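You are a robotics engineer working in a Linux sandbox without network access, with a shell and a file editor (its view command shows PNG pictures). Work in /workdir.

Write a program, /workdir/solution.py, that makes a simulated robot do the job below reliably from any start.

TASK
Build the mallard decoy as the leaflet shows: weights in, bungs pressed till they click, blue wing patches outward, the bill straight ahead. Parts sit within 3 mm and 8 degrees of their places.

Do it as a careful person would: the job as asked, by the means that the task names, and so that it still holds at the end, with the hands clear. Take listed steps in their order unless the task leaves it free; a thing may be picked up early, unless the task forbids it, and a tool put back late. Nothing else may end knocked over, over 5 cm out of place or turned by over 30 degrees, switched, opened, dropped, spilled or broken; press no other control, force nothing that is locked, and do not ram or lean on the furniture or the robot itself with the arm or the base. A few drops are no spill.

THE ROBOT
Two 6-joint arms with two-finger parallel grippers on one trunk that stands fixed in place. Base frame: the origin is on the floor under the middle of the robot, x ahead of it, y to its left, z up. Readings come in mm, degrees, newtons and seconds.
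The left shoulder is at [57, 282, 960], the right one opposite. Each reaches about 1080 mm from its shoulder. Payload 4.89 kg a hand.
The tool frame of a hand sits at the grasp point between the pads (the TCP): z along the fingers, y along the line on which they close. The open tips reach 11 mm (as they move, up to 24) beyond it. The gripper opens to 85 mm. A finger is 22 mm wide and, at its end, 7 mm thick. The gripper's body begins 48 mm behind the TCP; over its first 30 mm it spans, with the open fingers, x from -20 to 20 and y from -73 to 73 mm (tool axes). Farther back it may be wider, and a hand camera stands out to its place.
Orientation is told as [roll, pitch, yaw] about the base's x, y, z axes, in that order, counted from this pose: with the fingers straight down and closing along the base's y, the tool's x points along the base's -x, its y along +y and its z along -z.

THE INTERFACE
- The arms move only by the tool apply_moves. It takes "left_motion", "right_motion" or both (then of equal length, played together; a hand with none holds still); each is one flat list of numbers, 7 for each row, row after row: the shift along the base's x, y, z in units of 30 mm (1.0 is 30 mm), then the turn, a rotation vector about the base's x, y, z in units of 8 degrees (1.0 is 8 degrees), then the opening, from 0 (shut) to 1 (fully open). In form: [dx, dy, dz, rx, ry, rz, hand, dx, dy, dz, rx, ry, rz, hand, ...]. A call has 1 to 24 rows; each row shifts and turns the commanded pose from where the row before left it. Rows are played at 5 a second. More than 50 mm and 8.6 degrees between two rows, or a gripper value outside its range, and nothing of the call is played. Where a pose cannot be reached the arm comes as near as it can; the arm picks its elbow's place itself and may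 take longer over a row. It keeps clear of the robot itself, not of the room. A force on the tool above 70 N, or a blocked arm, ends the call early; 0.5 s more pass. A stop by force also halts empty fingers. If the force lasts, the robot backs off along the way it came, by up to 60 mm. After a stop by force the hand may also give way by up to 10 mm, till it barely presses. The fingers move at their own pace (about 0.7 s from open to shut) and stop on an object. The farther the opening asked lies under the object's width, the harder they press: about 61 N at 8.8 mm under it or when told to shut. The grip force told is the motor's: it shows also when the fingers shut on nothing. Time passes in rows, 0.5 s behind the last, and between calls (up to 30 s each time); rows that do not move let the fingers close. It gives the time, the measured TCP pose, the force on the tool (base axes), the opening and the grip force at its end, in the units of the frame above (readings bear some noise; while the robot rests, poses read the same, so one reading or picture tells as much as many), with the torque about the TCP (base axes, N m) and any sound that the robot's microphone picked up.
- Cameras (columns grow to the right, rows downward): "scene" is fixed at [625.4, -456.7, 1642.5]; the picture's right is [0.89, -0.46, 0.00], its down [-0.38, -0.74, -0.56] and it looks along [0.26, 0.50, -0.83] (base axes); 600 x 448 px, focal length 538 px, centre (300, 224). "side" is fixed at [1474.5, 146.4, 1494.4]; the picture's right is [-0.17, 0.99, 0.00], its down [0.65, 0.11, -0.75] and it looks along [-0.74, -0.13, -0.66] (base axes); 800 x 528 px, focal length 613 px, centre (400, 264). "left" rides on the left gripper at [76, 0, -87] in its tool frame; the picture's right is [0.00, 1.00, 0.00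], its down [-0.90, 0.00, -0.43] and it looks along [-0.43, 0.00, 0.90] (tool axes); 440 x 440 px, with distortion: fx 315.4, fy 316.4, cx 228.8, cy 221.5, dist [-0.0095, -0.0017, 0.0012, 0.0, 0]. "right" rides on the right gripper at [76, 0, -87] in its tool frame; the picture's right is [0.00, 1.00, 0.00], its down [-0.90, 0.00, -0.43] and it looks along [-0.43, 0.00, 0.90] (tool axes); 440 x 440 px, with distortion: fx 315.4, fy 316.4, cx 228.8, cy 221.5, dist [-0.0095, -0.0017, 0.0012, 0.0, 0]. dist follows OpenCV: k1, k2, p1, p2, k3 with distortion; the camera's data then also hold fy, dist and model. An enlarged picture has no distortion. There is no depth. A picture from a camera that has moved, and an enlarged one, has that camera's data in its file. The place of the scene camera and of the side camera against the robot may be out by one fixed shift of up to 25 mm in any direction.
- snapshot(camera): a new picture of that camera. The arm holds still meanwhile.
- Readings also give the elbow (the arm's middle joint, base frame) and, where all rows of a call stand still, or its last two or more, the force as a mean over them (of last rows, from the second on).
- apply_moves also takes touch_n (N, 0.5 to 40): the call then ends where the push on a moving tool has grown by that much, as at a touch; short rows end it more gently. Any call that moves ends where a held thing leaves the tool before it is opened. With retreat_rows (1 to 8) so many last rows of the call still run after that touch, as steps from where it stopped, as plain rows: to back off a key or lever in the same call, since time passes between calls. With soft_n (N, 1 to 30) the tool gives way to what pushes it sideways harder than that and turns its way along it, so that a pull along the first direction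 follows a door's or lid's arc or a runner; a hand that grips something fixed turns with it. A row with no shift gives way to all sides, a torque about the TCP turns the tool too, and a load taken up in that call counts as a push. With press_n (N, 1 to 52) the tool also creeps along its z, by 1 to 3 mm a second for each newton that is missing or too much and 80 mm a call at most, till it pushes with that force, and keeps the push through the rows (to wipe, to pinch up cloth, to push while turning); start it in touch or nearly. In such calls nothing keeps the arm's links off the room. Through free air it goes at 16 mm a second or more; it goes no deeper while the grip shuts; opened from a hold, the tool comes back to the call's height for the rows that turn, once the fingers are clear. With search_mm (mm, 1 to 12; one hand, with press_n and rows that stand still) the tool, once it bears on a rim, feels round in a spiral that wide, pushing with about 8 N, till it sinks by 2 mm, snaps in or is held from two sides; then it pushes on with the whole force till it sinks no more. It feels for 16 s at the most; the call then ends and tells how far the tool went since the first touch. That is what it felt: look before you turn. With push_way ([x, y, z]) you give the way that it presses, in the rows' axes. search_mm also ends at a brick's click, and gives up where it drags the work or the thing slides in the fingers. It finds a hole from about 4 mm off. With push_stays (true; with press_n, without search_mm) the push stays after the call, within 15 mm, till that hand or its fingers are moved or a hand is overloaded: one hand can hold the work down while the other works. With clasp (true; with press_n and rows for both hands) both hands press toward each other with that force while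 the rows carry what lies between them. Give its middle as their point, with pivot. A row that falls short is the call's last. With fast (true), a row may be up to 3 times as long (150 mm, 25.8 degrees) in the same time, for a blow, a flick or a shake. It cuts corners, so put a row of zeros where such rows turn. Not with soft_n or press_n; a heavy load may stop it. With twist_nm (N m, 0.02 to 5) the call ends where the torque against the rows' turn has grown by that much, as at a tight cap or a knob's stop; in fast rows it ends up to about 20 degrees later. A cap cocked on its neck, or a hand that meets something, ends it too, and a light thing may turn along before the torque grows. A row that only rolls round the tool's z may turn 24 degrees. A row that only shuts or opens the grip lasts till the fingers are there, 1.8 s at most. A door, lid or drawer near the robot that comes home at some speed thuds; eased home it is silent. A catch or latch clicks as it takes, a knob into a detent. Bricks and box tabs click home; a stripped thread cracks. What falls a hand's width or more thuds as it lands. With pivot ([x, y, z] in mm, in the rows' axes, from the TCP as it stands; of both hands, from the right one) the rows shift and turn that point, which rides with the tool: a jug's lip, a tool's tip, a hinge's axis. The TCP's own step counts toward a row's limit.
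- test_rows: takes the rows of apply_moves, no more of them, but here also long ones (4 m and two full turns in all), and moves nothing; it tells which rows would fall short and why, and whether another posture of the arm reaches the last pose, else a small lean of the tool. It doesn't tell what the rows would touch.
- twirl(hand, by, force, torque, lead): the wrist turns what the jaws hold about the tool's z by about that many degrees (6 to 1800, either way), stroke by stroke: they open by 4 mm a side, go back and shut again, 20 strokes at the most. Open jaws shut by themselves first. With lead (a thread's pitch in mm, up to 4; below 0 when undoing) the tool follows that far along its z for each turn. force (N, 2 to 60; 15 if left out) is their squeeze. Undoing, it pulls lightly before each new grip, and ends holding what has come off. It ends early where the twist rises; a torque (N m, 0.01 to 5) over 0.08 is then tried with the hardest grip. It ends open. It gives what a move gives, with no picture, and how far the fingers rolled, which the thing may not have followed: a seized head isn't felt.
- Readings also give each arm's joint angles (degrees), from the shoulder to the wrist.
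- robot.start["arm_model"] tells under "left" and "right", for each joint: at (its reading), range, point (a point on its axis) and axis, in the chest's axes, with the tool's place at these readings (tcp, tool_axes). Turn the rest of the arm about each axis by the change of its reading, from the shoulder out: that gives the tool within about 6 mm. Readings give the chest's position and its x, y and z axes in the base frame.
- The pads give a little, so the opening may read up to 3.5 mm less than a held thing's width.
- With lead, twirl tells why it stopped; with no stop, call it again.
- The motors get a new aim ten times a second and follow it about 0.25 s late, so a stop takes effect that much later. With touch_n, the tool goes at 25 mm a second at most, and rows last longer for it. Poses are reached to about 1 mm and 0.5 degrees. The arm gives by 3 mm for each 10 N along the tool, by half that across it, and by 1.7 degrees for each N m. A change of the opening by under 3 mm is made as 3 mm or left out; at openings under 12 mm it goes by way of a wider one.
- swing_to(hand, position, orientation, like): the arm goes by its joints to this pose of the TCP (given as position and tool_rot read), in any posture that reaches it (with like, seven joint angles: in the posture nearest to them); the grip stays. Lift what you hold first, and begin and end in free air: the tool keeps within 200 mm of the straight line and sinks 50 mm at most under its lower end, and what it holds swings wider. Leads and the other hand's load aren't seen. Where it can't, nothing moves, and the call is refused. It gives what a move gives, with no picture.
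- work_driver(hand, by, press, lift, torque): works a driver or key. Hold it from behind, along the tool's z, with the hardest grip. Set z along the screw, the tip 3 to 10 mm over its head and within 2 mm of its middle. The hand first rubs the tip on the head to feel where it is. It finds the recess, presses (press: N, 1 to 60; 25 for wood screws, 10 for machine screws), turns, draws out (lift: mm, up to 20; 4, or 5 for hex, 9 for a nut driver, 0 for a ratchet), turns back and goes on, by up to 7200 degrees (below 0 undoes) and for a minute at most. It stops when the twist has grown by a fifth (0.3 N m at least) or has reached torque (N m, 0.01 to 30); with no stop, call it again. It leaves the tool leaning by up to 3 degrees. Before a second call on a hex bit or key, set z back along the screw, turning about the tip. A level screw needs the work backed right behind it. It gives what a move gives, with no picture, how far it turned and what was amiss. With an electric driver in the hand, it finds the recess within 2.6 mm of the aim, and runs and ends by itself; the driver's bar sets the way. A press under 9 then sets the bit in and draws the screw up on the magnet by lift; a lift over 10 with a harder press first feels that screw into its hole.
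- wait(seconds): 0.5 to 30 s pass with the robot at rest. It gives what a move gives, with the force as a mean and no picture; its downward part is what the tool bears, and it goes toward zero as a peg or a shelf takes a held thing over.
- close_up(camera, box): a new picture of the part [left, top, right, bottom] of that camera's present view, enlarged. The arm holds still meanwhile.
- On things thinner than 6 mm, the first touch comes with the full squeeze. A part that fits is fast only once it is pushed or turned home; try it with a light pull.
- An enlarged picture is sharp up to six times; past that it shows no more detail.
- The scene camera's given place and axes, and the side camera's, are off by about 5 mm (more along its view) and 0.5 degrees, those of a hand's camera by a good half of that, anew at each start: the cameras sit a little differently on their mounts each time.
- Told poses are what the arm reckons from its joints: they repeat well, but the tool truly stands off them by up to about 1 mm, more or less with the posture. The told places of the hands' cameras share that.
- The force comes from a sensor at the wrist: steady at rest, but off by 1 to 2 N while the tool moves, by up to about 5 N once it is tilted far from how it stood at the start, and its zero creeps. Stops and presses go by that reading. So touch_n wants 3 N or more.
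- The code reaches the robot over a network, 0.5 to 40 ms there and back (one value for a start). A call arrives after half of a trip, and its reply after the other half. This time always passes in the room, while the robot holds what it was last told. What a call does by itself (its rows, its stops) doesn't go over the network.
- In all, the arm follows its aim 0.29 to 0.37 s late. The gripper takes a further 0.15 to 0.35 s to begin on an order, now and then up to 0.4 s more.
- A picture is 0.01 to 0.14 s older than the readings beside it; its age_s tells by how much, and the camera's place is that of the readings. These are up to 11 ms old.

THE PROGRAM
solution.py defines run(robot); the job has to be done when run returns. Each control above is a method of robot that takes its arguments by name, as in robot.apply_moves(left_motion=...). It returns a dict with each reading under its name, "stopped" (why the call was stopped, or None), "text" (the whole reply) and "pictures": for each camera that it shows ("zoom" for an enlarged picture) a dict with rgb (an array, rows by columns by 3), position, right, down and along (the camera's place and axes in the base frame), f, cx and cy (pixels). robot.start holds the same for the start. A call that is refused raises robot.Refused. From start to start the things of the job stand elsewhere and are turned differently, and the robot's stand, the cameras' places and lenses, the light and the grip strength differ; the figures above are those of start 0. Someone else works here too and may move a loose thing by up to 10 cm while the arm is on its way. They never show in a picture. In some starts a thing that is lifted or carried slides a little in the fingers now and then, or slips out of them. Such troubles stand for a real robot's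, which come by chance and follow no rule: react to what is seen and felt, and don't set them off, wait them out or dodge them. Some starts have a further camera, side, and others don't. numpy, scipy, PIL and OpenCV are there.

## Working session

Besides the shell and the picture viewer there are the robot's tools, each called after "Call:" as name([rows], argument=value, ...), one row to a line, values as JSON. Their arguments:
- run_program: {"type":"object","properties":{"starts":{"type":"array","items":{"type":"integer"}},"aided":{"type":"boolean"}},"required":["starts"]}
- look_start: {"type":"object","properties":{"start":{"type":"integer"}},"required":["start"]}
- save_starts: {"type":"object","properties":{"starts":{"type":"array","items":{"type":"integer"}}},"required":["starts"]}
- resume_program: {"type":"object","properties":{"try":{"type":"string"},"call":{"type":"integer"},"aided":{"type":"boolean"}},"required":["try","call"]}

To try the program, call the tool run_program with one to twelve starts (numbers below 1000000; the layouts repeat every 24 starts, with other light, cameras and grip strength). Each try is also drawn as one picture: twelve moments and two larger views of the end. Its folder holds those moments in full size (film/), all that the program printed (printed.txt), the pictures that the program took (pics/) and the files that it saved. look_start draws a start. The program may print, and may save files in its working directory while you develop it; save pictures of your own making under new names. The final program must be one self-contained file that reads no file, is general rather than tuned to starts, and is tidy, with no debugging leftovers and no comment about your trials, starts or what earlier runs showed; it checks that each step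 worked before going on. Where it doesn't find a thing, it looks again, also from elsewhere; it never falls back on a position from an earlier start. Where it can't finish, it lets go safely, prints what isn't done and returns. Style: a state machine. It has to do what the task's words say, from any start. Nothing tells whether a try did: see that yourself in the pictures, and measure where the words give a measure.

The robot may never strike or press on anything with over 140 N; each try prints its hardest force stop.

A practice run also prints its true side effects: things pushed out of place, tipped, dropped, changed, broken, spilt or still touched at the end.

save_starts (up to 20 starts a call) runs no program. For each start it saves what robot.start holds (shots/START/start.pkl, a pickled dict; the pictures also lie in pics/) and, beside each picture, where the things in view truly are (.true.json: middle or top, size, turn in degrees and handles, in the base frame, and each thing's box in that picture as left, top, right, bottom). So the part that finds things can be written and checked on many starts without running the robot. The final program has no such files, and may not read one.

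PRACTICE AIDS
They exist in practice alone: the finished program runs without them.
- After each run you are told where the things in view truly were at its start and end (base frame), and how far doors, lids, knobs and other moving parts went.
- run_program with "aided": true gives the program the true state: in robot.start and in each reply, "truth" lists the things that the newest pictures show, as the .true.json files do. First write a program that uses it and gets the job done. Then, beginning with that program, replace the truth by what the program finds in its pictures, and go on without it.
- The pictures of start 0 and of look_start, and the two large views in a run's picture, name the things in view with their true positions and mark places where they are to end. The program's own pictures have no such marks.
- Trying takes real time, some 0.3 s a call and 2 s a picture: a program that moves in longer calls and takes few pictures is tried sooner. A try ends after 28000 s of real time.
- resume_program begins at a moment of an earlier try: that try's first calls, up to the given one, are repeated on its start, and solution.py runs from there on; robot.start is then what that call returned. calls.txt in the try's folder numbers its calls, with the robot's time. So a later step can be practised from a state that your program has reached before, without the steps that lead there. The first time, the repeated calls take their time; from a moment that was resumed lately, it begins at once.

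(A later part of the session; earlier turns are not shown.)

```bash
cd /workdir && cat src/04_finder.py src/05_arm.py
```

```text
# ---------------------------------------------------------------------------------- finding
# A tone is the logarithm of red over green, of blue over green and of brightness, less the table's.

TONE_AXES = np.float32([[1, 0, 1 / 3], [-1, -1, 1 / 3], [0, 1, 1 / 3]])
TONES = {  # the mean and the spread where the surface faces up, then where it faces aside
    WHITE: [((-0.15, 0.17, 0.46), (0.035, 0.035, 0.18)), ((-0.13, 0.15, 0.15), (0.045, 0.05, 0.35))],
    BLACK: [((-0.17, 0.22, -0.77), (0.045, 0.05, 0.22)), ((-0.12, 0.17, -1.0), (0.08, 0.09, 0.25))],
    GREY: [((-0.16, 0.24, -0.15), (0.05, 0.06, 0.2)), ((-0.08, 0.14, -0.68), (0.07, 0.09, 0.24))],
    RED: [((0.23, 0.09, -0.36), (0.07, 0.045, 0.18)), ((0.27, 0.05, -0.61), (0.09, 0.08, 0.2))],
    GREEN: [((-0.6, 0.02, -0.47), (0.15, 0.08, 0.22)), ((-0.5, -0.06, -0.72), (0.2, 0.09, 0.24))],
    YELLOW: [((-0.02, -0.53, 0.07), (0.04, 0.17, 0.14)), ((0, -0.47, -0.15), (0.05, 0.17, 0.25))],
    BLUE: [((-0.32, 0.82, -0.28), (0.14, 0.24, 0.18)), ((-0.32, 0.82, -0.45), (0.15, 0.25, 0.25))],
    BROWN: [((-0.05, 0.06, -0.06), (0.025, 0.025, 0.14)), ((-0.035, 0.05, -0.35), (0.035, 0.04, 0.22))],
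    DARK_BROWN: [((-0.055, 0.11, -0.2), (0.028, 0.03, 0.14)), ((-0.05, 0.1, -0.5), (0.06, 0.07, 0.35))],
    PALE_WOOD: [((-0.015, -0.055, 0.28), (0.028, 0.03, 0.13)), ((0.02, -0.08, -0.2), (0.035, 0.04, 0.25))],
    OAK: [((0.077, -0.1, -0.02), (0.025, 0.035, 0.12)), ((0.11, -0.135, -0.7), (0.05, 0.07, 0.22))]}
BARE_TABLE, SHADOW = ((0, 0, 0), (0.013, 0.013, 0.06)), ((0.003, 0.003, -0.25), (0.022, 0.025, 0.3))
STANDING, ANY_HEIGHT, FALLEN = (1, 1, 0, 0, 0, 1), (1, 1, 1, 0, 0, 1), (1, 1, 1, 1, 1, 1)    # freedoms
CHANCE = np.random.default_rng(1)


class Sight:
    """The tones of a view, and how well the table and the known things account for them."""

    def __init__(self, view, table, known=()):
        self.view, size = view, view.image.shape[1::-1]
        coarse = np.stack(np.meshgrid(*(np.arange(1.5, length, 4) for length in size)), -1)
        ground = view.at_height(coarse, table)
        inside = np.all((ground[..., :2] > WORKSPACE[0]) & (ground[..., :2] < WORKSPACE[1]), -1)
        shown = view.shows(ground.reshape(-1, 3), border=0).reshape(inside.shape)
        usable = cv2.erode(shown.astype(np.uint8), disc(1)) & inside
        self.usable = cv2.resize(usable, size, interpolation=cv2.INTER_NEAREST) > 0
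        self.usable[[0, -1]] = self.usable[:, [0, -1]] = False
        self.depth = np.full(self.usable.shape, 9999, np.float32)
        marks = [self.cover(thing) for thing in known]
        tone = np.log(view.image + 12) @ TONE_AXES
        small = cv2.resize(tone, usable.shape[::-1], interpolation=cv2.INTER_AREA)
        bare = (self.usable & (self.depth > 9000))[2::4, 2::4]
        base = np.median(small[bare] if bare.any() else small[0], 0) + 0 * small
        for blur, spread in ((20, (0.03, 0.03, 0.4)), (12, (0.02, 0.02, 0.22)), (7, (0.018, 0.018, 0.14))):
            weight = np.float32(bare * np.exp(-0.5 * np.sum(((small - base) / spread) ** 2, -1)))
            base += (cv2.GaussianBlur((small - base) * weight[..., None], (0, 0), blur)
                     / (cv2.GaussianBlur(weight, (0, 0), blur)[..., None] + 0.03))
        self.tone = tone - cv2.resize(base, size)
        self.explained = np.maximum(np.maximum(self.likelihood(*BARE_TABLE), self.likelihood(*SHADOW) - 1.5), -1)
        for masks in marks:
            self.explain(masks)

    def likelihood(self, mean, spread):
        off = (self.tone - np.float32(mean)) / np.float32(spread)
        return np.square(off) @ np.float32([-0.5] * 3) - np.float32(np.log(15.75 * np.prod(spread)))

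    def cover(self, thing):
        """Notes what a thing hides; returns where each of its colours may show."""
        view, shape, points = self.view, thing.kind.shape, thing.points()
        facing = np.sum((shape.normals @ thing.pose[:3, :3].T) * (view.eye - points), 1) > 0
        shown = facing & view.frames(points, 0)
        columns, rows = np.rint(view.pixels(points[shown])).astype(int).T
        gap = int(0.7 * shape.spacing * view.focal / norm(thing.middle() - view.eye)) + 1
        depth = np.full_like(self.depth, 9999)
        np.minimum.at(depth, (rows, columns), np.float32((points[shown] - view.eye) @ view.camera[:3, 2]))
        self.depth = np.minimum(self.depth, cv2.erode(depth, disc(gap)))
        if thing.kind is LEAFLET:
            self.usable &= cv2.erode(depth, disc(gap + 8)) > 9000
            return {}
        masks = {}
        for colour in np.setdiff1d(shape.colours[shown], UNKNOWN):
            mask, own = np.zeros(depth.shape, np.uint8), shape.colours[shown] == colour
            mask[rows[own], columns[own]] = 1
            masks[colour] = cv2.dilate(mask, disc(gap + 2)) > 0
        return masks

    def explain(self, masks):
        for colour, mask in masks.items():
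            for tone in TONES[colour]:
                self.explained[mask] = np.maximum(self.explained, self.likelihood(*tone) + 0.5)[mask]

    def gains(self, colours):
        """For each colour, lit and shaded: how much better it would account for each pixel."""
        return np.array([np.clip((self.likelihood(*tone) - self.explained) / 2.5, -1, 1) * self.usable
                         for colour in colours for tone in TONES[colour]])


@lru_cache(maxsize=None)
def tumbles(kind):
    """Orientations that a fallen part may have, the likelier the lower it lies; some are upright."""
    points = kind.shape.points[::5] - kind.shape.points.mean(0)
    rotations = Rotation.random(20000, 1).as_matrix()
    odds = np.exp(np.min(np.float32(rotations[:, 2]) @ np.float32(points.T), 1) / kind.shape.radius * 8).astype(float)
    return np.r_[rotations[CHANCE.choice(len(odds), 3000, p=odds / odds.sum())], spins(720)[:, :3, :3]]


class Search:
    """Looks for the pose in which a kind of thing accounts best for the tones of some sights."""

    def __init__(self, kind, sights, heights, table):
        self.kind, self.sights, self.heights, self.table = kind, sights, heights, table
        shape = kind.shape
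        picks = CHANCE.permutation(np.flatnonzero(shape.colours != UNKNOWN))[:1500]
        picks = picks[~shape.encloses(shape.points[picks] + 0.3 * shape.normals[picks], -0.2)][:900]
        self.points, self.normals = np.float32(shape.points[picks]), np.float32(shape.normals[picks])
        colours, self.colours = np.unique(shape.colours[picks], return_inverse=True)
        self.rarity = np.float32(np.minimum(len(picks) / np.bincount(self.colours), 12) ** 0.5)[self.colours]
        self.gains = [sight.gains(colours) for sight in sights]

    def scores(self, poses, count):
        """For each pose: the area that it accounts for, and the area that it would cover."""
        points, normals = self.points[:count], self.normals[:count]
        layers = 2 * self.colours[:count] + (np.float32(poses[:, 2, :3]) @ normals.T < 0.6)
        scores, areas = np.zeros((2, len(poses)))
        middles = poses[:, :3, :3] @ self.kind.shape.middle + poses[:, :3, 3]
        for sight, gains in zip(self.sights, self.gains):
            view, (height, width) = sight.view, sight.depth.shape
            near = view.frames(middles, -self.kind.shape.radius * view.focal / norm(middles[0] - view.eye))
            local = np.float32(inv(view.camera) @ poses[near])
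            x, y, z = (local[:, axis, :3] @ points.T + local[:, axis, 3:] for axis in range(3))
            z = np.maximum(z, 50)
            facing = -np.einsum("nji,nj->ni", local[:, :3, :3], local[:, :3, 3]) @ normals.T - np.sum(points * normals, 1)
            columns = np.clip(x / z * view.focal + np.float32(view.centre[0] + 0.5), 0, width - 1).astype(np.int32)
            rows = np.clip(y / z * view.focal + np.float32(view.centre[1] + 0.5), 0, height - 1).astype(np.int32)
            pixels = rows * width + columns
            area = np.maximum(facing, 0) / (z * z * z) * sight.usable.take(pixels) * self.rarity[:count]
            gain = gains.take(layers[near] * (height * width) + pixels) * (z < sight.depth.take(pixels) + 6)
            scores[near] += np.sum(area * gain, 1)
            areas[near] += area.sum(1)
        scale = self.kind.shape.spacing ** 2 * len(self.kind.shape.points) / len(points) * 1e5
        return scores * scale, areas * scale

    def seeds(self, rotations, count):
        """Poses that put a point of the thing on a pixel of that point's colour."""
        poses = []
        for layer in range(self.colours.max() + 1):
            own = self.points[self.colours == layer]
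            odds = [cv2.blur(np.maximum(gains[2 * layer], gains[2 * layer + 1]), (3, 3)) for gains in self.gains]
            odds = np.maximum(odds, 0).astype(float) ** 3 + 1e-9
            draws = CHANCE.choice(odds.size, count // (self.colours.max() + 1), p=odds.ravel() / odds.sum())
            sights, rows, columns = np.unravel_index(draws, odds.shape)
            for index, sight in enumerate(self.sights):
                pixels = np.c_[columns, rows][sights == index]
                turned = CHANCE.choice(rotations, len(pixels))
                anchors = np.einsum("nij,nj->ni", turned, CHANCE.choice(own, len(pixels)))
                rise = anchors[:, 2] - np.min(turned[:, 2] @ self.points.T, 1)
                spots = sight.view.at_height(pixels, self.table + rise)
                raised = sight.view.at_height(pixels, self.table + DECK + rise)
                on_deck = (self.heights[cells(raised)] > self.table + DECK - 5) & (CHANCE.random(len(pixels)) < 0.8)
                made = np.tile(np.eye(4), (len(pixels), 1, 1))
                made[:, :3, :3], made[:, :3, 3] = turned, np.where(on_deck[:, None], raised, spots) - anchors
                poses.append(made)
        return np.concatenate(poses)

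    def rested(self, poses):
        """The poses, lowered where they hover and raised where they cut the table."""
        points = moved(poses, self.points[:300])
        gap = np.min(points[..., 2] - self.heights[cells(points)], 1)
        poses[:, 2, 3] -= np.minimum(np.maximum(gap - 1, 0), points[..., 2].min(1) - self.table - 0.2)
        return poses

    def climb(self, poses, freedom, size):
        """Improves the poses by ever smaller random steps, and returns the best."""
        shape = self.kind.shape
        for count in np.geomspace(120, 900, 13).astype(int):
            tries = max(25, 250 // len(poses))
            steps = CHANCE.choice(DRAWS, (len(poses), tries)) * freedom * size * np.repeat([shape.radius / 5, 18], 3)
            steps[:, 0] = 0
            spin = Rotation.from_rotvec(steps[..., 3:].reshape(-1, 3), degrees=True).as_matrix()
            brood = np.repeat(poses, tries, 0)
            middles = brood[:, :3, :3] @ shape.middle + brood[:, :3, 3]
            brood[:, :3, :3] = spin @ brood[:, :3, :3]
            brood[:, :3, 3] = middles + steps[..., :3].reshape(-1, 3) - brood[:, :3, :3] @ shape.middle
            brood = self.rested(brood) if freedom[3] else brood
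            scores = self.scores(brood, count)[0].reshape(-1, tries)
            order = np.argsort(-scores.max(1))[:max(2, int(len(poses) * 0.75))]
            poses, size = brood[order * tries + scores[order].argmax(1)], size * 0.76
        return self.rated(poses[0])

    def rated(self, where):
        (score,), (area,) = self.scores(where[None], 900)
        return Find(Thing(self.kind, where), score, score / (area + 0.15 * self.kind.shape.radius ** 2))

    def anywhere(self, freedom):
        fallen = bool(freedom[3])
        poses = self.seeds(tumbles(self.kind) if fallen else spins(360)[:, :3, :3], 6000 if fallen else 2500)
        if not fallen:
            poses[:, 2, 3] = self.table
        return self.climb(poses[np.argsort(-self.scores(poses, 120)[0])[:50 if fallen else 20]], freedom, 1.0)


@dataclass
class Find:
    thing: Thing
    score: float
    quality: float


def polished(views, shape, thing, doubt, others=()):
    """The outline fit for a thing that was found by its tones."""
    sights = [(view, shape) for view in views if view.frames(thing.points()[::20]).mean() > 0.15]
    return fit_outline(sights, thing.pose, doubt, shift(*thing.middle()), others) if sights else Fit(thing.pose)


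def tidied(kind, where):
    """Of the poses in which a round part looks the same, the most upright one, its y level."""
    if kind.is_reversible and tilt(where) > 90:
        where = where @ end_over_end(kind)
    return where @ turn(z=np.degrees(np.arctan2(where[2, 1], where[2, 0]))) if kind.is_round and tilt(where) > 1 else where


class Finder:
    """Finds things in some views, one after the other, each in the pixels that are still unaccounted for."""

    def __init__(self, views, table, known=()):
        self.views, self.table, self.known = views, table, list(known)
        self.sights = [Sight(view, table, known) for view in views]

    def search(self, kind):
        return Search(kind, self.sights, Relief(self.table, self.known).tight, self.table)

    def claim(self, thing):
        self.known.append(thing)
        for sight in self.sights:
            sight.explain(sight.cover(thing))

    def confirms(self, thing, least=0.3):
        """Claims a thing if it is where it was expected."""
        there = self.search(thing.kind).rated(thing.pose).quality > least
        if there:
            self.claim(thing)
        return there

    def best(self, kind, may_lie):
        search = self.search(kind)
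        finds = [search.anywhere(STANDING)] + [search.anywhere(FALLEN) for _ in range(2 * may_lie)]
        return max(finds, key=lambda find: find.score)

    def parts(self, kinds, may_lie):
        """The parts that can be found; of two that lay claim to one spot, the better fit has it."""
        wanted, found = Counter(kinds), []
        finds = {kind: self.best(kind, may_lie) for kind in wanted}
        while finds:
            kind = max(finds, key=lambda each: finds[each].score)
            find = finds.pop(kind)
            if find.quality < 0.3:
                continue
            if self.search(kind).rated(find.thing.pose).score > 0.8 * find.score:
                note(f"found {kind.name} q {find.quality:.2f} s {find.score:.0f} at {find.thing.middle()} tilt {tilt(find.thing.pose):.0f} {find.thing.is_sure}")  # dev
                find.thing.is_sure = not may_lie
                self.claim(find.thing)
                found.append(find.thing)
                wanted[kind] -= 1
            if wanted[kind]:
                finds[kind] = self.best(kind, may_lie)
        return found


def find_body(world, views):
    """Puts the body where the views show it; tells whether they do."""
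    known = bool(world.levels)
    find = Finder(views, world.table, world.fixtures).search(BODY).anywhere(STANDING if known else ANY_HEIGHT)
    doubt = (4, 4, 0.7 if known else 5, 0, 0, 2)
    fit = polished(views, assembly(tuple(world.seated)), find.thing, doubt)
    note(f"body found q {find.quality:.2f} support {fit.support:.2f} n {fit.count} at {untwist(fit.pose)} from {untwist(find.thing.pose)}")  # dev
    if fit.support < 0.5 or fit.count < 50:
        if known:
            world.body.is_sure = False
        return False
    world.body = Thing(BODY, fit.pose)
    if not known:
        world.level(fit.pose[2, 3])
    return True


def find_leaflet(world, views):
    find = Finder(views, world.table, [world.body]).search(LEAFLET).anywhere(STANDING)
    fit = polished(views, LEAFLET.shape, find.thing, (15, 15, 0, 0, 0, 4))
    note(f"leaflet q {find.quality:.2f} support {fit.support:.2f} n {fit.count} at {untwist(fit.pose)} from {untwist(find.thing.pose)}")  # dev
    return [Thing(LEAFLET, fit.pose)] if find.quality > 0.15 else []


def take_stock(world, views, may_lie):
    """Fills the world with what the views show; tells whether nothing is missing."""
    if not find_body(world, views):
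        return False
    earlier, world.loose = world.loose, []
    world.fixtures = [thing for thing in world.fixtures if thing.kind is LEAFLET] or find_leaflet(world, views)
    finder, wanted = Finder(views, world.table, world.things()), Counter(step.kind for step in world.open_steps())
    blocks = finder.parts([BLOCK], may_lie=False)
    world.fixtures += blocks
    expected = [(Thing(DOWEL, block.pose @ shift(z=6)), -0.2) for block in blocks]
    for part, least in expected + [(part, 0.3) for part in earlier if part.is_sure]:
        if wanted[part.kind] and finder.confirms(part, least):
            wanted[part.kind] -= 1
            world.loose.append(part)
    found = finder.parts(list(wanted.elements()), may_lie)
    world.loose += found
    return len(found) == sum(wanted.values())


def identify(world, part, wide_views, close_views):
    """The fit for a part that may lie in any way."""
    find = Finder(wide_views, world.table, world.things(part)).best(part.kind, may_lie=True)
    return polished(close_views, part.kind.shape, find.thing, (3, 3, 3, 10, 10, 10), world.blockers(part))


def shows_weight(world, view, step):
    """Tells whether the bore shows the blue grey of a weight's top rather than its own brown."""
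    seat, tones = world.body.pose @ step.seat(), []
    top = np.concatenate([circle(radius, 30) for radius in (2, 4, 6)])
    for points in (moved(seat, top), moved(seat, circle(13, DECK - step.home + 1.2))):
        points = points[view.shows(points, world.blockers(step))]
        if len(points) < 10:
            return False
        tones.append(np.median(np.log(view.read(view.image, points[None])[0] + 12) @ TONE_AXES, 0))
    redder, bluer, _ = tones[0] - tones[1]
    note(f"bore: {bluer - redder:.2f}")  # dev
    return bluer - redder > -0.1


# ---------------------------------------------------------------------------------- the arms

SHOULDER = np.array([60.0, 420.0, 960.0])
SIDESTEP, UPPER_ARM, FOREARM, WRIST, HAND = 134.0, 425.0, 392.0, 100.0, 242.0
STRETCH = 809.0
JOINT_RANGE = np.array([(-165, -85, 5, -55, 15, -170), (165, 105, 155, 262, 165, 170)])
FULLY_OPEN = 85.0
DOWN = [0, 0, -1]


class Mishap(Exception):
    """A part has slipped out of the fingers, or an arm did not get where it was sent."""


class Arm:
    """One arm: its kinematics, its last readings and its camera."""

    def __init__(self, robot, name):
        self.robot, self.name, self.side = robot, name, 1 if name == "left" else -1
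        self.shoulder = SHOULDER * (1, self.side, 1)
        self.lens = robot.start["pictures"][name]
        self.told_mount = self.mount = NOMINAL_MOUNT
        self.parking = shift(450, 450 * self.side, 1080) @ FINGERS_DOWN
        self.load = None    # the part in the fingers, posed in the tool frame
        self.clicks = 0
        self.unloaded = 0.0    # the upward force that was read before the last touch
        self.read(robot.start)
        self.order = min(self.opening, FULLY_OPEN)

    def read(self, reply):
        self.reply = reply  # dev
        self.stopped = reply["stopped"]
        self.clicks += any(line.startswith("heard") and ("snap" in line or "click" in line)
                           for line in reply["text"].splitlines())
        self.pose = shift(*reply[f"{self.name}_position"]) @ turn(*reply[f"{self.name}_tool_rot"]) @ FINGERS_DOWN
        self.opening = reply[f"{self.name}_grip_width"]
        self.force = np.array(reply[f"{self.name}_ft_force"])
        if self.load and (self.opening < 4 or "left the tool" in (self.stopped or "")):
            self.load = None
            raise Mishap

    def wrist(self, tools):
        """For tool poses: the wrist's middle, the shoulder's swing and the wrist's two cross axes."""
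        middle = tools[..., :3, 3] - HAND * tools[..., :3, 2]
        x, y, _ = np.moveaxis(middle - self.shoulder, -1, 0)
        swing = np.arctan2(y, x) + self.side * np.arcsin(SIDESTEP / np.maximum(np.hypot(x, y), SIDESTEP))
        aside = vectors(-np.sin(swing), np.cos(swing), 0)
        return middle, swing, aside, unit(np.cross(tools[..., :3, 2], aside))

    def joints(self, tools):
        """The six joint angles for tool poses, and how far the two long links have to stretch."""
        x, y, z, _ = np.moveaxis(tools[..., :3, :], -1, 0)
        middle, swing, aside, link = self.wrist(tools)
        ahead, end = np.cross(aside, UP), middle - WRIST * link - self.shoulder
        out, high = np.sum(end * ahead, -1), end[..., 2]
        stretch = np.hypot(out, high)
        bend = (stretch ** 2 - UPPER_ARM ** 2 - FOREARM ** 2) / (2 * UPPER_ARM * FOREARM)
        elbow = np.arccos(np.clip(bend, -1, 1))
        lift = np.arctan2(out, high) - np.arctan2(FOREARM * np.sin(elbow), UPPER_ARM + FOREARM * np.cos(elbow))
        nod = lift + elbow + np.pi / 2 - np.arctan2(np.sum(link * ahead, -1), link[..., 2])
        lean = np.pi / 2 + self.side * np.arcsin(np.clip(np.sum(z * aside, -1), -1, 1))
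        roll = -self.side * np.arctan2(np.sum(y * link, -1), -np.sum(x * link, -1))
        return np.degrees(np.stack([-self.side * swing, lift, elbow, nod, lean, roll], -1)), stretch

    def links(self, tools):
        """Points along the middle of the wrist and the forearm."""
        middle, _, aside, link = self.wrist(tools)
        corner = middle - WRIST * link
        end = corner + self.side * SIDESTEP * aside
        back = unit(self.shoulder - end)
        return np.stack([middle, (middle + corner) / 2, corner, (corner + end) / 2, end]
                        + [end + back * length for length in (60, 120, 180)], -2)

    def tool_at(self, joints):
        swing, lift, elbow, nod, lean, roll = joints
        return (shift(*self.shoulder) @ turn(z=-self.side * swing) @ shift(y=-self.side * SIDESTEP)
                @ turn(y=lift) @ shift(z=UPPER_ARM) @ turn(y=elbow) @ shift(z=FOREARM)
                @ turn(y=-nod) @ shift(x=WRIST) @ turn(x=self.side * (lean - 90)) @ FINGERS_DOWN
                @ turn(z=-self.side * roll) @ shift(z=HAND))

    def strain(self, tools):
        """A cost that grows toward the limits of the arm and is infinite beyond them."""
        joints, stretch = self.joints(tools)
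        inside = np.all((joints > JOINT_RANGE[0]) & (joints < JOINT_RANGE[1]), -1) & (stretch < STRETCH)
        cost = (np.maximum(stretch - STRETCH + 30, 0) / 22) ** 2 + (np.maximum(np.abs(joints[..., 5]) - 150, 0) / 15) ** 2
        return np.where(inside, cost, np.inf)

    def on_raster(self, goal):
        """The arm goes by whole millimetres and half degrees; this is the nearest such goal."""
        way = np.rint(goal[:3, 3] - self.pose[:3, 3])
        spin = twist(np.r_[0, 0, 0, np.rint(2 * untwist(goal @ inv(self.pose))[3:]) / 2])
        return pose((spin @ self.pose)[:3, :3], self.pose[:3, 3] + way)

    def move(self, *poses, opening=None, rest=1, pace=40.0, **guard):
        """Moves on straight lines through the poses; tells whether it got to the end."""
        self.order = self.order if opening is None else float(np.clip(opening, 0, FULLY_OPEN))
        steps, last = [], self.pose
        for goal in map(self.on_raster, poses):
            step = np.r_[goal[:3, 3] - last[:3, 3], untwist(goal @ inv(last))[3:]]
            count = int(max(norm(step[:3]) / pace, norm(step[3:]) / 8)) + 1
            steps += [step / count / (30, 30, 30, 8, 8, 8)] * count
            last = goal
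        rows = [[*step, self.order / FULLY_OPEN] for step in steps + [np.zeros(6)] * rest]
        for first in range(0, len(rows), 24):
            motion = np.ravel(rows[first:first + 24]).tolist()
            self.read(self.robot.apply_moves(**{f"{self.name}_motion": motion}, **guard))
            if self.stopped:
                return False
        return True

    def lower(self, depth, force=6):
        """Goes gently down; tells whether it touched something."""
        self.unloaded = self.force[2]
        return not self.move(shift(z=-depth) @ self.pose, pace=3, touch_n=force, rest=0)

    def press(self, forces, depth=np.inf):
        """Pushes down with one force after the other, giving way to the sides, till the tool is that
        deep or has followed up a click; then eases off."""
        clicks, floor = self.clicks, self.pose[2, 3] - depth
        for force in forces:
            clicked = self.clicks > clicks
            self.move(rest=6, press_n=force, push_way=DOWN, soft_n=1.5)
            note(f"press {force}: F {self.force} z {self.pose[2, 3]:.1f} above floor {self.pose[2, 3] - floor:.1f} {self.stopped}")  # dev
            if clicked or self.stopped or self.pose[2, 3] < floor:
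                break
        self.ease()

    def feel_for_hole(self):
        self.move(rest=4, press_n=12, push_way=DOWN, search_mm=3)
        note(f"search: F {self.force} {self.stopped} {[l for l in self.reply['text'].splitlines() if not l.startswith(('left', 'right', 'chest', 'time'))]}")  # dev
        self.ease()

    def ease(self):
        self.move(rest=8, press_n=float(np.clip(self.unloaded + 3, 1, 10)), push_way=DOWN, soft_n=1.5)

    def picture(self, box):
        reply = self.robot.close_up(camera=self.name, box=[int(round(edge)) for edge in box])
        picture = reply["pictures"]["zoom"]
        axes = np.transpose([picture["right"], picture["down"], picture["along"]])
        return picture, pose(Rotation.from_matrix(axes).as_matrix(), picture["position"])

    def box_around(self, points):
        """The square of the camera's picture that holds the points."""
        lens, size = self.lens, len(self.lens["rgb"])
        local = moved(inv(self.pose @ self.mount), points)
        pixels = local[:, :2] / np.maximum(local[:, 2:], 1) * lens["f"] + (lens["cx"], lens["cy"])
        low, high = np.clip(pixels.min(0), 0, size), np.clip(pixels.max(0), 0, size)
        half = np.clip((high - low).max() / 2, size / 10, size / 2)
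        middle = np.clip((low + high) / 2, half, size - half)
        return [*(middle - half), *(middle + half)]

    def look(self, points=None, margin=8.0):
        """A view of the points, enlarged as far as they allow, or of all that the camera sees."""
        size = len(self.lens["rgb"])
        box = [0, 0, size, size]
        if points is not None:
            box = self.box_around(np.concatenate([points + step for step in margin * np.r_[np.eye(3), -np.eye(3)]]))
        picture, told = self.picture(box)
        self.pose = mean_pose([self.pose, told @ inv(self.told_mount)])
        return View(picture, self.pose @ self.mount, [(hand_shape(round(self.opening)), self.pose)])

    def foresee(self, tool):
        """A view that tells what the camera would have in sight with the tool in this pose."""
        in_the_way = [(hand_shape(round(self.opening)), tool), (self.load.kind.shape, tool @ self.load.pose)]
        return View(self.lens, tool @ self.mount, in_the_way)

    def carried(self):
        return Thing(self.load.kind, self.pose @ self.load.pose)

    def points(self, opening=0):
        """The hand and its load, or the empty hand opened at least so far, in the tool frame."""
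        if self.load:
            return np.r_[hand_points(self.opening), self.load.points()]
        return hand_points(max(self.opening, self.order, opening))

    def calibrate(self):
        """Finds how the camera truly sits on the gripper, from the finger pads in its pictures."""
        pictures, mounts = [], []
        for opening, sides in ((10, [0]), (42, [-1, 1]), (FULLY_OPEN, [-1, 1])):
            self.move(opening=opening, rest=3)
            for side in sides:
                middle = np.array([0, side * (self.opening / 2 + 3), finger_tip(self.opening) - 14])
                picture, told = self.picture(self.box_around(moved(self.pose, middle + 28 * np.r_[np.eye(3), -np.eye(3)])))
                pictures.append((picture, pads_shape(self.opening)))
                mounts.append(inv(self.pose) @ told)
        self.told_mount = mean_pose(mounts)
        sights = [(View(picture, self.told_mount), pads) for picture, pads in pictures]
        fit = fit_outline(sights, np.eye(4), (2.5, 2.5, 2.5, 0.15, 0.15, 0.15), self.told_mount)
        self.mount = inv(fit.pose) @ self.told_mount if fit.support > 0.6 else self.told_mount
        note(f"calibrated {fit.support:.2f} {untwist(inv(self.told_mount) @ self.mount)}")  # dev
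        return fit.support > 0.6
```

```bash
cd /workdir && cat src/06_planner.py
```

```text
# ---------------------------------------------------------------------------------- grips

PICK_SWEEP, RELEASE_SWEEP = 10, 6    # the fingers open so much wider than the part


@dataclass
class Grips:
    """Ways to hold a part: tool poses in its frame, the widths between the pads, and costs."""
    tools: np.ndarray
    widths: np.ndarray
    costs: np.ndarray

    def __getitem__(self, which):
        return Grips(self.tools[which], self.widths[which], self.costs[which])

    @staticmethod
    def joined(several):
        return Grips(*(np.concatenate(each) for each in zip(*(vars(grips).values() for grips in several))))


def bite(shape, tips, costs, thinning=1):
    """Shuts the pads on a shape with their tips at these poses; returns the grips that hold."""
    points, normals = np.float32(shape.points[::thinning]), np.float32(shape.normals[::thinning])
    back = np.float32(inv(tips))
    x, y, z = (back[:, axis, :3] @ points.T + back[:, axis, 3:] for axis in range(3))
    x = np.abs(x)
    in_reach = (x < 13) & (z < 1.5)
    on_pad = (np.hypot(np.maximum(x - 6, 0), np.maximum(z + 5, 0)) < 3.8) & (z > -30)
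    spoilt = np.any((z < -58) & (x < 25) | (z < -90), 1)
    contacts, faces, areas = [], [], []
    for side in (1, -1):
        outmost = np.where(on_pad, side * y, -999).max(1, keepdims=True)
        touching = np.float32(on_pad & (side * y > outmost - 0.3))
        spoilt |= np.any(in_reach & (side * y > outmost + 2), 1)
        contacts.append(touching @ points / np.maximum(touching.sum(1, keepdims=True), 1))
        faces.append(side * unit(touching @ normals))
        areas.append(touching.sum(1) * shape.spacing ** 2 * thinning)
    line, closing = contacts[0] - contacts[1], tips[:, :3, 1]
    square = np.min([np.sum(unit(line) * face, -1) for face in faces + [closing]], 0)
    slants = np.degrees(np.arccos(np.clip(square, -1, 1)))
    widths = np.clip(np.sum(line * closing, -1), 0, FULLY_OPEN)
    middles = np.sum(((contacts[0] + contacts[1]) / 2 - tips[:, :3, 3]) * closing, -1)
    tools = tips.copy()
    tools[:, :3, 3] += closing * middles[:, None] - tips[:, :3, 2] * finger_tip(widths)[:, None]
    costs = costs + (np.maximum(slants - 8, 0) / 5) ** 2 + 15 / (np.min(areas, 0) + 1)
    return Grips(tools, widths, costs)[~spoilt & (slants < 22) & (widths > 8) & (widths < FULLY_OPEN - PICK_SWEEP)]


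@lru_cache(maxsize=None)
def grips(kind):
    """The usual ways to hold an upright part."""
    swivels = [0] if kind.is_round else [back + aside for back in (0, 180) for aside in (-24, -12, 0, 12, 24)]
    rolls = (-5, 0, 5) if kind.is_round else (-30, -22, -15, -10, -5, 0, 5, 10, 15, 22, 30)
    x, z = pad_outline(kind.width).T
    pads = np.concatenate([vectors(x, side * (kind.width / 2 + 6.7), z) for side in (1, -1)])
    found = []
    for swivel, roll in product(swivels, rolls):
        tips, costs = [], []
        for pitch, higher in product(range(-45, 46, 5), kind.shallower):
            tool = (shift(*kind.pinch) @ turn(x=roll, z=swivel + kind.skew) @ turn(y=pitch) @ FINGERS_DOWN
                    @ shift(x=np.clip(pitch / 8, -4, 4)))
            lowest = moved(tool, pads)[:, 2].min()
            tips.append(tool @ shift(z=(kind.floor + higher - lowest) / tool[2, 2] + finger_tip(kind.width)))
            costs.append((roll / (2.5 if kind.is_round else 5)) ** 2 + higher / 2
                         + (min(swivel % 180, -swivel % 180) / 6) ** 2)
        found.append(bite(kind.shape, np.array(tips), 1.5 * np.array(costs)))
    return Grips.joined(found)


def odd_grips(kind, lying):
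    """Ways to take hold, from above, of any bit of a part that lies in this pose."""
    if kind.is_round:
        closings = [(spin, 0) for spin in spins(24)[:12]] + [(turn(x=90), 1)]
    else:
        leans = [(turn(), 0)] + [(turn(**{axis: angle}), 2) for axis in "xz" for angle in (-12, 12)]
        closings = [(axis @ lean, cost) for axis in (turn(), turn(z=90), turn(x=90)) for lean, cost in leans]
    points, found = kind.shape.points, []
    for (closing, cost), angle in product(closings, range(0, 360, 15)):
        frame = closing @ turn(y=angle)
        rise = (lying @ frame)[2]
        if rise[2] < -0.65 and abs(rise[1]) < 0.55:
            x, _, z = (points @ frame[:3, :3]).T
            places = vectors(*np.meshgrid(np.arange(x.min(), x.max() + 2, 4), 0,
                                          np.arange(z.min() + 7, min(z.max() + 6, z.min() + 55), 3))).reshape(-1, 3)
            tips = np.tile(frame, (len(places), 1, 1))
            tips[:, :3, 3] = moved(frame, places)
            off_middle = norm((places - points.mean(0) @ frame[:3, :3] - (0, 0, 7))[:, ::2], axis=1)
            found.append(bite(kind.shape, tips, 2 + cost + (off_middle / 20) ** 2, 1 + len(points) // 1500))
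    found = Grips.joined(found)
    return Grips.joined([found, Grips(found.tools @ turn(z=180), found.widths, found.costs)])


def likenesses(kind):
    """The turns about the upright axis that leave a kind of part as it was."""
    return spins(24 if kind.is_round else 1)


@lru_cache(maxsize=None)
def all_upright_grips(kind):
    """The grips with which a part can be stood upright on the table."""
    usual = grips(kind)
    found = Grips.joined([Grips(spin @ usual.tools, usual.widths, usual.costs) for spin in likenesses(kind)]
                         + [odd_grips(kind, np.eye(4))])
    lowest = by_width(found.widths, lambda which, width: moved(found.tools[which], hand_corners(width))[..., 2].min(1))
    return found[lowest > 1.5]


def by_width(widths, measure):
    """Takes a measure for one group of nearly equal widths after the other."""
    result, groups = np.zeros(widths.shape), np.rint(widths / 2) * 2
    for width in np.unique(groups):
        result[groups == width] = measure(groups == width, width)
    return result


def hand_corners(opening):
    return np.concatenate([solid.reshape(-1, 3) for solid in hand_shape(opening, PICK_SWEEP).solids[:4]])


@lru_cache(maxsize=None)
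def finger_boxes(width, sweep):
    """The middles and half sizes of the boxes round the three pieces of each finger."""
    corners = [solid.reshape(-1, 3) for solid in hand_shape(width, sweep).solids[:6]]
    return np.float32([((each.min(0) + each.max(0)) / 2, np.ptp(each, axis=0) / 2) for each in corners])


def hands_gap(givers, takers):
    """For pairs of grips on one part: the least gap between the fingers of the two hands."""
    second = np.float32(inv(givers.tools) @ takers.tools)
    turned = second[:, :3, :3]
    own, other = np.float32(np.eye(3) + 0 * turned), turned.swapaxes(1, 2)
    axes = np.concatenate([own, other, unit(np.cross(own[:, None], other[:, :, None])).reshape(-1, 9, 3)], 1)

    def shadows(directions, widths, sweep):
        sizes, which = np.unique(np.rint(widths / 2) * 2, return_inverse=True)
        boxes = np.array([finger_boxes(size, sweep) for size in sizes])[which]
        return directions @ boxes[:, :, 0].swapaxes(1, 2), np.abs(directions) @ boxes[:, :, 1].swapaxes(1, 2)

    middles, halves = shadows(axes, givers.widths, RELEASE_SWEEP)
    others, other_halves = shadows(axes @ turned, takers.widths, PICK_SWEEP)
    others += axes @ second[:, :3, 3:]
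    return np.min([(np.abs(middles - others[..., [box]]) - halves - other_halves[..., [box]]).max(1)
                   for box in range(6)], (0, 2))


# ---------------------------------------------------------------------------------- planning

APPROACH, STAND_OFF = 50.0, 100.0    # the last stretch is straight: down to a part, and toward the other hand
REGRIP_COST, HANDOVER_COST = 7.0, 18.0
SQUARE_ON = pose([[0, -1, 0], [-1, 0, 0], [0, 0, -1]])    # a camera that looks straight down


def slope(tools):
    """How far the fingers lean from pointing straight down."""
    return 180 - tilt(tools)


def reach_costs(arm, relief, tools, onward):
    """What it costs an arm to hold the tool in these poses and in those that follow on them."""
    return np.where(relief.strikes(arm.links(tools)), np.inf, arm.strain(tools) + arm.strain(onward) / 2)


def stance_costs(arms, relief, parts, held, sweep, care=1):
    """What it costs to come down to a part: for each arm, each pose of the part and each grip."""
    tools = parts[:, None] @ held.tools
    costs = np.array([reach_costs(arm, relief, tools, shift(z=APPROACH) @ tools) for arm in arms])
    fit = np.isfinite(costs).any(0)
    costs[:, fit] += by_width(np.broadcast_to(held.widths, fit.shape)[fit],
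                              lambda which, width: relief.crowding(tools[fit][which], hand_points(width, sweep)))
    return costs + care * (slope(tools) / 23) ** 2


@dataclass
class Hold:
    """An arm with its grip on a part."""
    arm: Arm
    grip: np.ndarray
    width: float


class Errand(Enum):
    SEAT = auto()
    SET_DOWN = auto()
    HAND_OVER = auto()


@dataclass
class Plan:
    """An arm takes a part that lies at the start, and brings it to the goal."""
    cost: float
    errand: Errand = None
    hold: Hold = None
    start: np.ndarray = None
    goal: np.ndarray = None
    taker: Hold = None

    def __lt__(self, other):
        return self.cost < other.cost


class Planner:
    """Weighs the ways to bring a part, on the table or in a hand, nearer to its seat."""

    def __init__(self, world, arms, step, part, start, held=None):
        self.world, self.arms, self.step, self.kind = world, arms, step, part.kind
        self.relief = world.relief(part)
        self.slack = shift(z=1.5 if held else 0)
        self.seats = self.slack @ world.body.pose @ step.seat(step.let_go) @ likenesses(part.kind)
        self.starts, self.taking = start[None], np.array([np.inf])
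        if held:
            self.choice = Grips(held.grip[None], np.array([held.width]), np.zeros(1))
            self.taking = np.array([[[0.0 if arm is held.arm else np.inf]] for arm in arms])
        elif tilt(start) < 10:
            self.weigh(part, start @ likenesses(part.kind), grips(part.kind))
        if np.isinf(self.taking.min()):
            odd = odd_grips(part.kind, start)
            self.weigh(part, start[None], odd[np.argsort(odd.costs + (slope(start @ odd.tools) / 23) ** 2)[:4000]])

    def weigh(self, part, starts, choice):
        """Keeps the grips that an arm can take, the cheapest first, and what taking them costs each arm
        from each of the poses in which the part looks as it does."""
        taking = stance_costs(self.arms, self.relief, starts, choice, PICK_SWEEP) + choice.costs
        own, tools = Relief(self.world.table - 99, [part]), starts[:, None] @ choice.tools

        def scraping(which, width):
            hand = hand_points(width + PICK_SWEEP)
            return own.crowding(tools[0, which], hand[hand[:, 2] < finger_tip(width) - 20])

        taking[..., np.isinf(by_width(choice.widths, scraping))] = np.inf
        probe = 25 * np.eye(3) * (0, 1, 1)
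        for tool in self.world.missed:
            taking += 15 * (norm(moved(tools, probe) - moved(tool, probe), axis=-1).max(-1) < 10)
        order = np.argsort(taking.min((0, 1)))[:max(np.isfinite(taking).any((0, 1)).sum(), 1)]
        self.starts, self.taking, self.choice = starts, taking[..., order], choice[order]

    def hold(self, arm, grip):
        """The hold and the part's pose at the start, for an arm and a grip given by their numbers."""
        hold = Hold(self.arms[arm], self.choice.tools[grip], self.choice.widths[grip])
        return hold, self.starts[self.taking[arm, :, grip].argmin()]

    def cheapest(self, errand, goals, which, giving):
        if not giving.size:
            return Plan(np.inf)
        total = self.taking.min(1)[:, None, which] + giving
        arm, goal, grip = np.unravel_index(total.argmin(), total.shape)
        return Plan(total.min(), errand, *self.hold(arm, which[grip]), goals[goal])

    def upright(self, count):
        """The numbers of the cheapest grips that could stand the part upright."""
        lean = slope(self.choice.tools)
        order = np.argsort(self.taking.min((0, 1)) + (lean / 23) ** 2)
        return order[lean[order] < 58][:count]

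    def seating(self, choice):
        return stance_costs(self.arms, self.relief, self.seats, choice, RELEASE_SWEEP, 4 if self.step.tight else 1)

    def free_spots(self, rotation):
        """Poses in this rotation, spun in twelve ways, on the clearest spots that both arms reach."""
        table, shape = self.world.table, self.kind.shape
        clear = cv2.distanceTransform((self.relief.tight < table + 1).astype(np.uint8), cv2.DIST_L2, 3)
        grid = vectors(*np.meshgrid(np.arange(690, 931, 20), np.arange(-300, 301, 20)), table).reshape(-1, 3)
        room = clear[cells(grid)] - shape.radius
        liking = np.minimum(room, 50) - np.abs(grid[:, 1]) / 12 - np.abs(grid[:, 0] - 740) / 12
        spots = []
        for index in np.argsort(-liking):
            if room[index] > 12 and len(spots) < 5 and all(norm(grid[index] - spot) > 70 for spot in spots):
                spots.append(grid[index])
        resting = pose(rotation, -np.r_[(rotation @ shape.middle)[:2], np.min(shape.points @ rotation[2])])
        return np.array([shift(*spot) @ spin @ resting for spot in spots for spin in spins(12)]).reshape(-1, 4, 4)

    def to_seat(self):
        which = self.upright(2000 // len(self.seats))
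        return self.cheapest(Errand.SEAT, self.seats, which, self.seating(self.choice[which]))

    def to_regrip(self):
        """Stands the part upright where an arm can take it anew."""
        spots, usual, which = self.free_spots(np.eye(3)), grips(self.kind), self.upright(40)
        seating = self.seating(usual).min(1) + usual.costs
        good = np.unique(np.argsort(seating)[:, :12])
        again = stance_costs(self.arms, self.relief, spots, usual[good], PICK_SWEEP) + seating[:, None, good]
        giving = stance_costs(self.arms, self.relief, self.slack @ spots, self.choice[which], PICK_SWEEP)
        return self.cheapest(Errand.SET_DOWN, spots, which, giving + again.min((0, 2))[:, None] + REGRIP_COST)

    def aside(self):
        """Lays the part, turned about the vertical only, where there is room."""
        spots, which = self.free_spots(self.starts[0, :3, :3]), np.arange(len(self.choice.costs))[:40]
        giving = stance_costs(self.arms, self.relief, self.slack @ spots, self.choice[which], PICK_SWEEP)
        return self.cheapest(Errand.SET_DOWN, spots, which, giving)

    def to_other_hand(self):
        """Turns the part in the air so that the other hand can take it by a grip that stands it upright."""
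        givers, takers, picking = self.choice[:1500], all_upright_grips(self.kind), self.taking.min(1)[:, :1500]
        between = np.degrees(np.arccos(np.clip(givers.tools[:, :3, 2] @ takers.tools[:, :3, 2].T, -1, 1)))
        costs = np.where(between > 110, ((between - 135) / 25) ** 2, np.inf) + takers.costs + (slope(takers.tools) / 16) ** 2
        order = np.argsort(costs + picking.min(0)[:, None], axis=None)[:min(np.isfinite(costs).sum(), 400000)]
        plans = [Plan(np.inf)]
        for first in range(0, len(order), 20000):
            give, take = np.unravel_index(order[first:first + 20000], costs.shape)
            gaps = hands_gap(givers[give], takers[take])
            totals = picking[:, give] + costs[give, take] + np.where(gaps > 2, 20 / np.maximum(gaps, 2), np.inf)
            for index in np.argsort(totals, axis=None)[:min(np.isfinite(totals).sum(), 40)]:
                arm, pair = np.unravel_index(index, totals.shape)
                hold, start = self.hold(arm, give[pair])
                taker = Hold(self.arms[1 - arm], takers.tools[take[pair]], takers.widths[take[pair]])
                cost, goal = self.meeting(hold, taker)
                plans.append(Plan(HANDOVER_COST + totals[arm, pair] + cost, Errand.HAND_OVER, hold, start, goal, taker))
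            if np.isfinite(min(plans).cost):
                break
        return min(plans)

    def meeting(self, giver, taker):
        """The cost and the pose of the part for passing it from hand to hand."""
        first, second = giver.grip[:3, 2], taker.grip[:3, 2]
        across = unit(second - first) * giver.arm.side
        up = unit(np.cross(np.cross(across, 0.01 * giver.grip[:3, 0] - first - second), across))
        between = pose(np.c_[np.cross(across, up), across, up], (giver.grip[:3, 3] + taker.grip[:3, 3]) / 2)
        goals = shift(z=self.world.ceiling()) @ meeting_frames() @ inv(between)
        costs = 0
        for hold in (giver, taker):
            tools = goals @ hold.grip
            costs = (costs + reach_costs(hold.arm, self.relief, tools, tools @ shift(z=-STAND_OFF))
                     + (slope(tools) / 70) ** 2 + (np.maximum(35 - hold.arm.joints(tools)[0][:, 4], 0) / 10) ** 2)
        return costs.min(), goals[costs.argmin()]

    def best(self):
        """The cheapest plan; where none gets the part upright, one that brings it to a better spot."""
        best, least = Plan(np.inf), self.taking.min()
        for extra, way in ((0, self.to_seat), (REGRIP_COST, self.to_regrip), (HANDOVER_COST + 10, self.to_other_hand)):
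            if best.cost > least + extra:
                best = min(best, way())
        if np.isinf(best.cost) and np.isfinite(least):
            best = self.aside()
            best.cost += 200
        return best


def plan_pick(world, arms, step, part):
    """The cheapest plan for a loose part; one with like ends that lies flat may be stood on either."""
    either = part.kind.is_reversible and tilt(part.pose) > 45
    starts = [part.pose] + [part.pose @ end_over_end(part.kind)] * int(either)
    return min(Planner(world, arms, step, part, start).best() for start in starts)


@lru_cache(maxsize=None)
def meeting_frames():
    return np.array([shift(x, 0, 125) @ turn(x=roll, z=yaw) @ turn(y=dip)
                     for x, yaw, roll, dip in product((720, 800), (-25, 0, 25), (-15, 0, 15), range(-120, 61, 20))])


def plan_press(world, arms, step, part):
    """The hold, on a part in its seat, for pressing on it with shut finger tips; or None."""
    top, pitches = part.kind.shape.points[:, 2].max(), np.arange(-45, 46, 5)
    tools = np.array([shift(z=top + 4.9) @ turn(y=pitch) @ FINGERS_DOWN
                      @ shift(x=6.08 * np.sign(pitch), z=4.9 - finger_tip(0)) for pitch in pitches])
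    seats = world.body.pose @ step.seat(step.let_go) @ spins(24)
    costs = stance_costs(arms, world.relief(part), seats, Grips(tools, 0 * pitches, 0 * pitches), 0, 4)
    arm, spin, tool = np.unravel_index(costs.argmin(), costs.shape)
    return Hold(arms[arm], spins(24)[spin] @ tools[tool], 0) if np.isfinite(costs.min()) else None


def vantages(world, arm, thing, distance, count):
    """A cost, and tool poses from which an arm's camera sees a thing from different sides."""
    target, sides = thing.middle(), [turn(y=lean, z=side) @ turn(z=-side) for lean in (15, 28, 40) for side in range(0, 360, 30)]
    cameras = shift(*target) @ np.array(sides)[:, None] @ spins(12) @ shift(z=distance) @ SQUARE_ON @ turn(x=-8)
    tools, relief = cameras @ inv(arm.mount), world.relief()
    costs = reach_costs(arm, relief, tools, tools) + (slope(tools) / 35) ** 2
    fit = np.isfinite(costs)
    costs[fit] += relief.crowding(shift(z=-25) @ tools[fit], arm.points(FULLY_OPEN))
    for index, camera in enumerate(cameras[:, 0]):
        costs[index] += 15 * (1 - View(arm.lens, camera).shows(thing.points()[::25], world.blockers(thing)).mean())
    chosen, total, joints = [], 0, arm.joints(tools)[0]
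    last = arm.joints(arm.pose)[0]
    for _ in range(count):
        costs_now = costs + np.abs(joints - last).max(-1) / 60
        side, spin = np.unravel_index(costs_now.argmin(), costs.shape)
        chosen, total, last = chosen + [tools[side, spin]], total + costs_now.min(), joints[side, spin]
        costs = costs + 30 * np.exp((cameras[..., :3, 2] @ cameras[side, spin, :3, 2] - 1) * 8)
    return total, chosen


def seat_vantage(world, arm, seat, over):
    """A tool pose at or beside the one over the seat, where the held part hides little of the body."""
    (shape, others), relief = world.landmarks(), world.relief()
    tools = np.array([over] + [shift(*spin[:2, 0] * way) @ over for way in (40, 80) for spin in spins(8)])
    costs = reach_costs(arm, relief, tools, tools) + relief.crowding(tools, arm.points())
    for index, tool in enumerate(tools):
        marks = Scan(arm.foresee(tool), shape, world.body.pose, seat, 0, others).points
        costs[index] += apart(over, tool)[0] / 4 - min(np.sum(norm(marks - seat[:3, 3], axis=1) < 75), 100)
    return tools[costs.argmin()]


def way_out(tool):
    """Two poses that take open fingers clear of a part: along their pads, then straight up."""
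    near = shift(*20 * unit(UP - tool[:3, 1] * tool[2, 1])) @ tool
    return near, shift(z=APPROACH - 20) @ near


def route(world, arm, goal):
    """Poses that lead the hand and its load over everything on the table to the goal."""
    relief, ceiling, points = world.relief(), world.ceiling(), arm.points()

    def clear(tool):
        return np.isfinite(reach_costs(arm, relief, tool, tool) + relief.crowding(tool[None], points)[0])

    def raised(tool):
        tool = shift(z=max(ceiling - moved(tool, points)[:, 2].min(), 0)) @ tool
        inward = 5 * unit((arm.shoulder * (1, 0.5, 1) - tool[:3, 3]) * (1, 1, 0))
        tries = (shift(*inward * count) @ tool for count in range(60))
        return next(filter(clear, tries), tool)

    step = untwist(inv(arm.pose) @ goal)
    straight = [arm.pose @ twist(step * share) for share in (0.25, 0.5, 0.75)]
    if norm(step[:3]) < 40 and norm(step[3:]) < 20 and all(map(clear, straight)):
        return [goal]
    first, last = (arm.joints(raised(tool))[0] for tool in (arm.pose, goal))
    count = int(np.abs(last - first).max() / 7) + 2
    return [raised(arm.tool_at(joints)) for joints in np.linspace(first, last, count)] + [goal]
```

Call:
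run_program(starts=[3], aided=true)

```text
start 3: the program ran to its end; ended at 479 s after 248 calls; force stops 0; side effects: none; picture: runs/016_start3/film.png
truly, at the start (base frame, mm): decoy body middle [870.0, -17.0, 775.0], turned -90.0 degrees; ballast weight middle [736.0, 48.0, 755.0], turned -118.0 degrees; left wing middle [851.0, -433.0, 754.0], turned -92.0 degrees; ballast weight middle [651.0, 221.0, 755.0], turned -143.0 degrees; right wing middle [813.0, -249.0, 754.0], turned 78.0 degrees; decoy tail middle [901.0, 205.0, 756.0], turned 12.0 degrees; neck dowel middle [709.0, -224.0, 771.0], turned -64.0 degrees; neck ring middle [752.0, 359.0, 744.0], turned 134.0 degrees; decoy head middle [991.0, 26.0, 772.0], turned -84.0 degrees; wooden bung middle [750.0, -137.0, 749.0], turned 124.0 degrees; wooden bung middle [788.0, 223.0, 749.0], turned 111.0 degrees; dowel block middle [709.0, -224.0, 750.0], turned -64.0 degrees
truly, at the end (base frame, mm): decoy body middle [870.0, -17.0, 775.0], turned -90.0 degrees; ballast weight middle [839.0, -32.0, 775.0], turned 24.0 degrees; left wing middle [901.0, -6.0, 814.0], turned -90.0 degrees; ballast weight middle [900.0, -32.0, 775.0], turned 149.0 degrees; right wing middle [839.0, -5.0, 814.0], turned -90.0 degrees; decoy tail middle [870.0, 95.0, 816.0], turned -90.0 degrees; neck dowel middle [870.0, -104.0, 804.0], turned 163.0 degrees; neck ring middle [870.0, -104.0, 805.0], turned 13.0 degrees; decoy head middle [869.0, -134.0, 842.0], turned -90.0 degrees; wooden bung middle [901.0, -32.0, 802.0], turned -159.0 degrees; wooden bung middle [839.0, -32.0, 802.0], turned 173.0 degrees
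t [985.65  54.7  740.1    0.     0.   -84.4 ] grip [ -0.92  -1.54  50.   -68.1   -7.18 164.4 ]
== FETCH head   [call 223 t 423.8 cpu 44]
    #89 fetch: 0.86 n 203 [-0.55  1.44 -0.28 -0.01  0.06 -0.08]
== GRASP head   [call 226 t 435.1 cpu 45]
    at grasp: off [-0.79  0.05  0.22  0.2  -0.03 -0.03] force [-0.3  0.7  1.2] None
    shut: 44.4 of 44.4 force [-0.2  0.7  1.3] [-0.72  0.04  0.15  0.2  -0.03 -0.03]
== CARRY head   [call 229 t 442.4 cpu 45]
    load 0.5: 0.91 n 182 [ 0.43 -0.06  0.66 -0.05 -0.6  -0.46]
    #90 load
    carry Errand.SEAT cost 4.0
== ALIGN head   [call 231 t 447.1 cpu 45]
    load 0.5: 0.89 n 166 [-0.14 -0.06  0.18 -0.18  0.08 -0.21]
    #91 load
    #92 body 4: 0.83 n 127 [ 0.16 -1.24 -0.24 -0.    0.   -0.16] z 739.0
    align off 83.45 0.21
    load 0.5: 0.87 n 180 [ 0.11  0.03  0.07 -0.1  -0.11 -0.18]
    #93 load
    #94 body 1: 0.84 n 37 [-0.02  0.02  0.    0.    0.    0.03] z 739.0
    align off 0.62 0.42
== SEAT head   [call 234 t 450.1 cpu 46]
    over: [ 0.51  0.48 30.72  0.08 -0.03  0.03]
    seat: None height 10.22 want 9.0 F [-0.5  0.9  6.8]
    press 12: F [-0.6  0.4 11.6] z 859.3 above floor inf None
    load 0.5: 0.83 n 175 [-0.07 -0.05  0.17 -0.11 -0.9   0.27]
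    load 3: 0.88 n 174 [ 0.17 -0.13 -0.52 -0.18 -1.01  0.26]
    load 6: 0.87 n 174 [ 0.22 -0.11 -0.66 -0.3  -1.04 -0.04]
    #95 load
    seated at [ 0.34  0.52 10.03  0.17  0.81 -0.08]
== CHECK head   [call 241 t 462.1 cpu 46]
    #96 body 1.5: 0.86 n 77 [-0.24  0.66 -0.15  0.    0.    0.1 ] z 738.9
    #97 seated: 0.88 n 161 [ 0.48  0.14  0.78  0.09  0.03 -0.54]
== PLAN head   [call 242 t 462.1 cpu 47]
== PLAN head   [call 242 t 462.1 cpu 47]
== INSPECT head   [call 242 t 462.1 cpu 47]
    look around [np.float64(15.6), np.float64(17.8)]
    #98 body 2: 0.94 n 344 [ 0.57 -0.88  0.52 -0.    0.    0.04] z 739.4
    #99 seated: 0.83 n 151 [ 0.26  0.84  0.08 -0.29  0.36  0.63]
    #100 seated: 0.70 n 135 [ 0.44 -0.1   0.59 -0.13 -0.21 -0.64]
    #101 seated: 0.86 n 108 [ 0.2   0.12  0.54  0.02 -0.27 -0.43]
    #102 seated: 0.80 n 112 [ 0.02  0.14  0.   -0.1  -0.06 -0.6 ]
    #103 body 2: 0.85 n 244 [-1.2   0.02 -0.21 -0.    0.   -0.08] z 739.2
    #104 seated: 0.84 n 67 [ 0.46  0.44 -0.56 -0.52  0.04 -0.15]
    #105 seated: 0.44 n 86 [ 0.65  0.01 -0.57  0.02  0.1  -0.17]
    #106 seated: 0.97 n 127 [ 0.19  0.22  0.29 -0.18  0.32  0.06]
    #107 seated: 0.75 n 161 [ 0.24  0.08 -0.66 -0.05  0.35  0.76]
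== FINISH head   [call 246 t 471.5 cpu 48]
The decoy is built.
```

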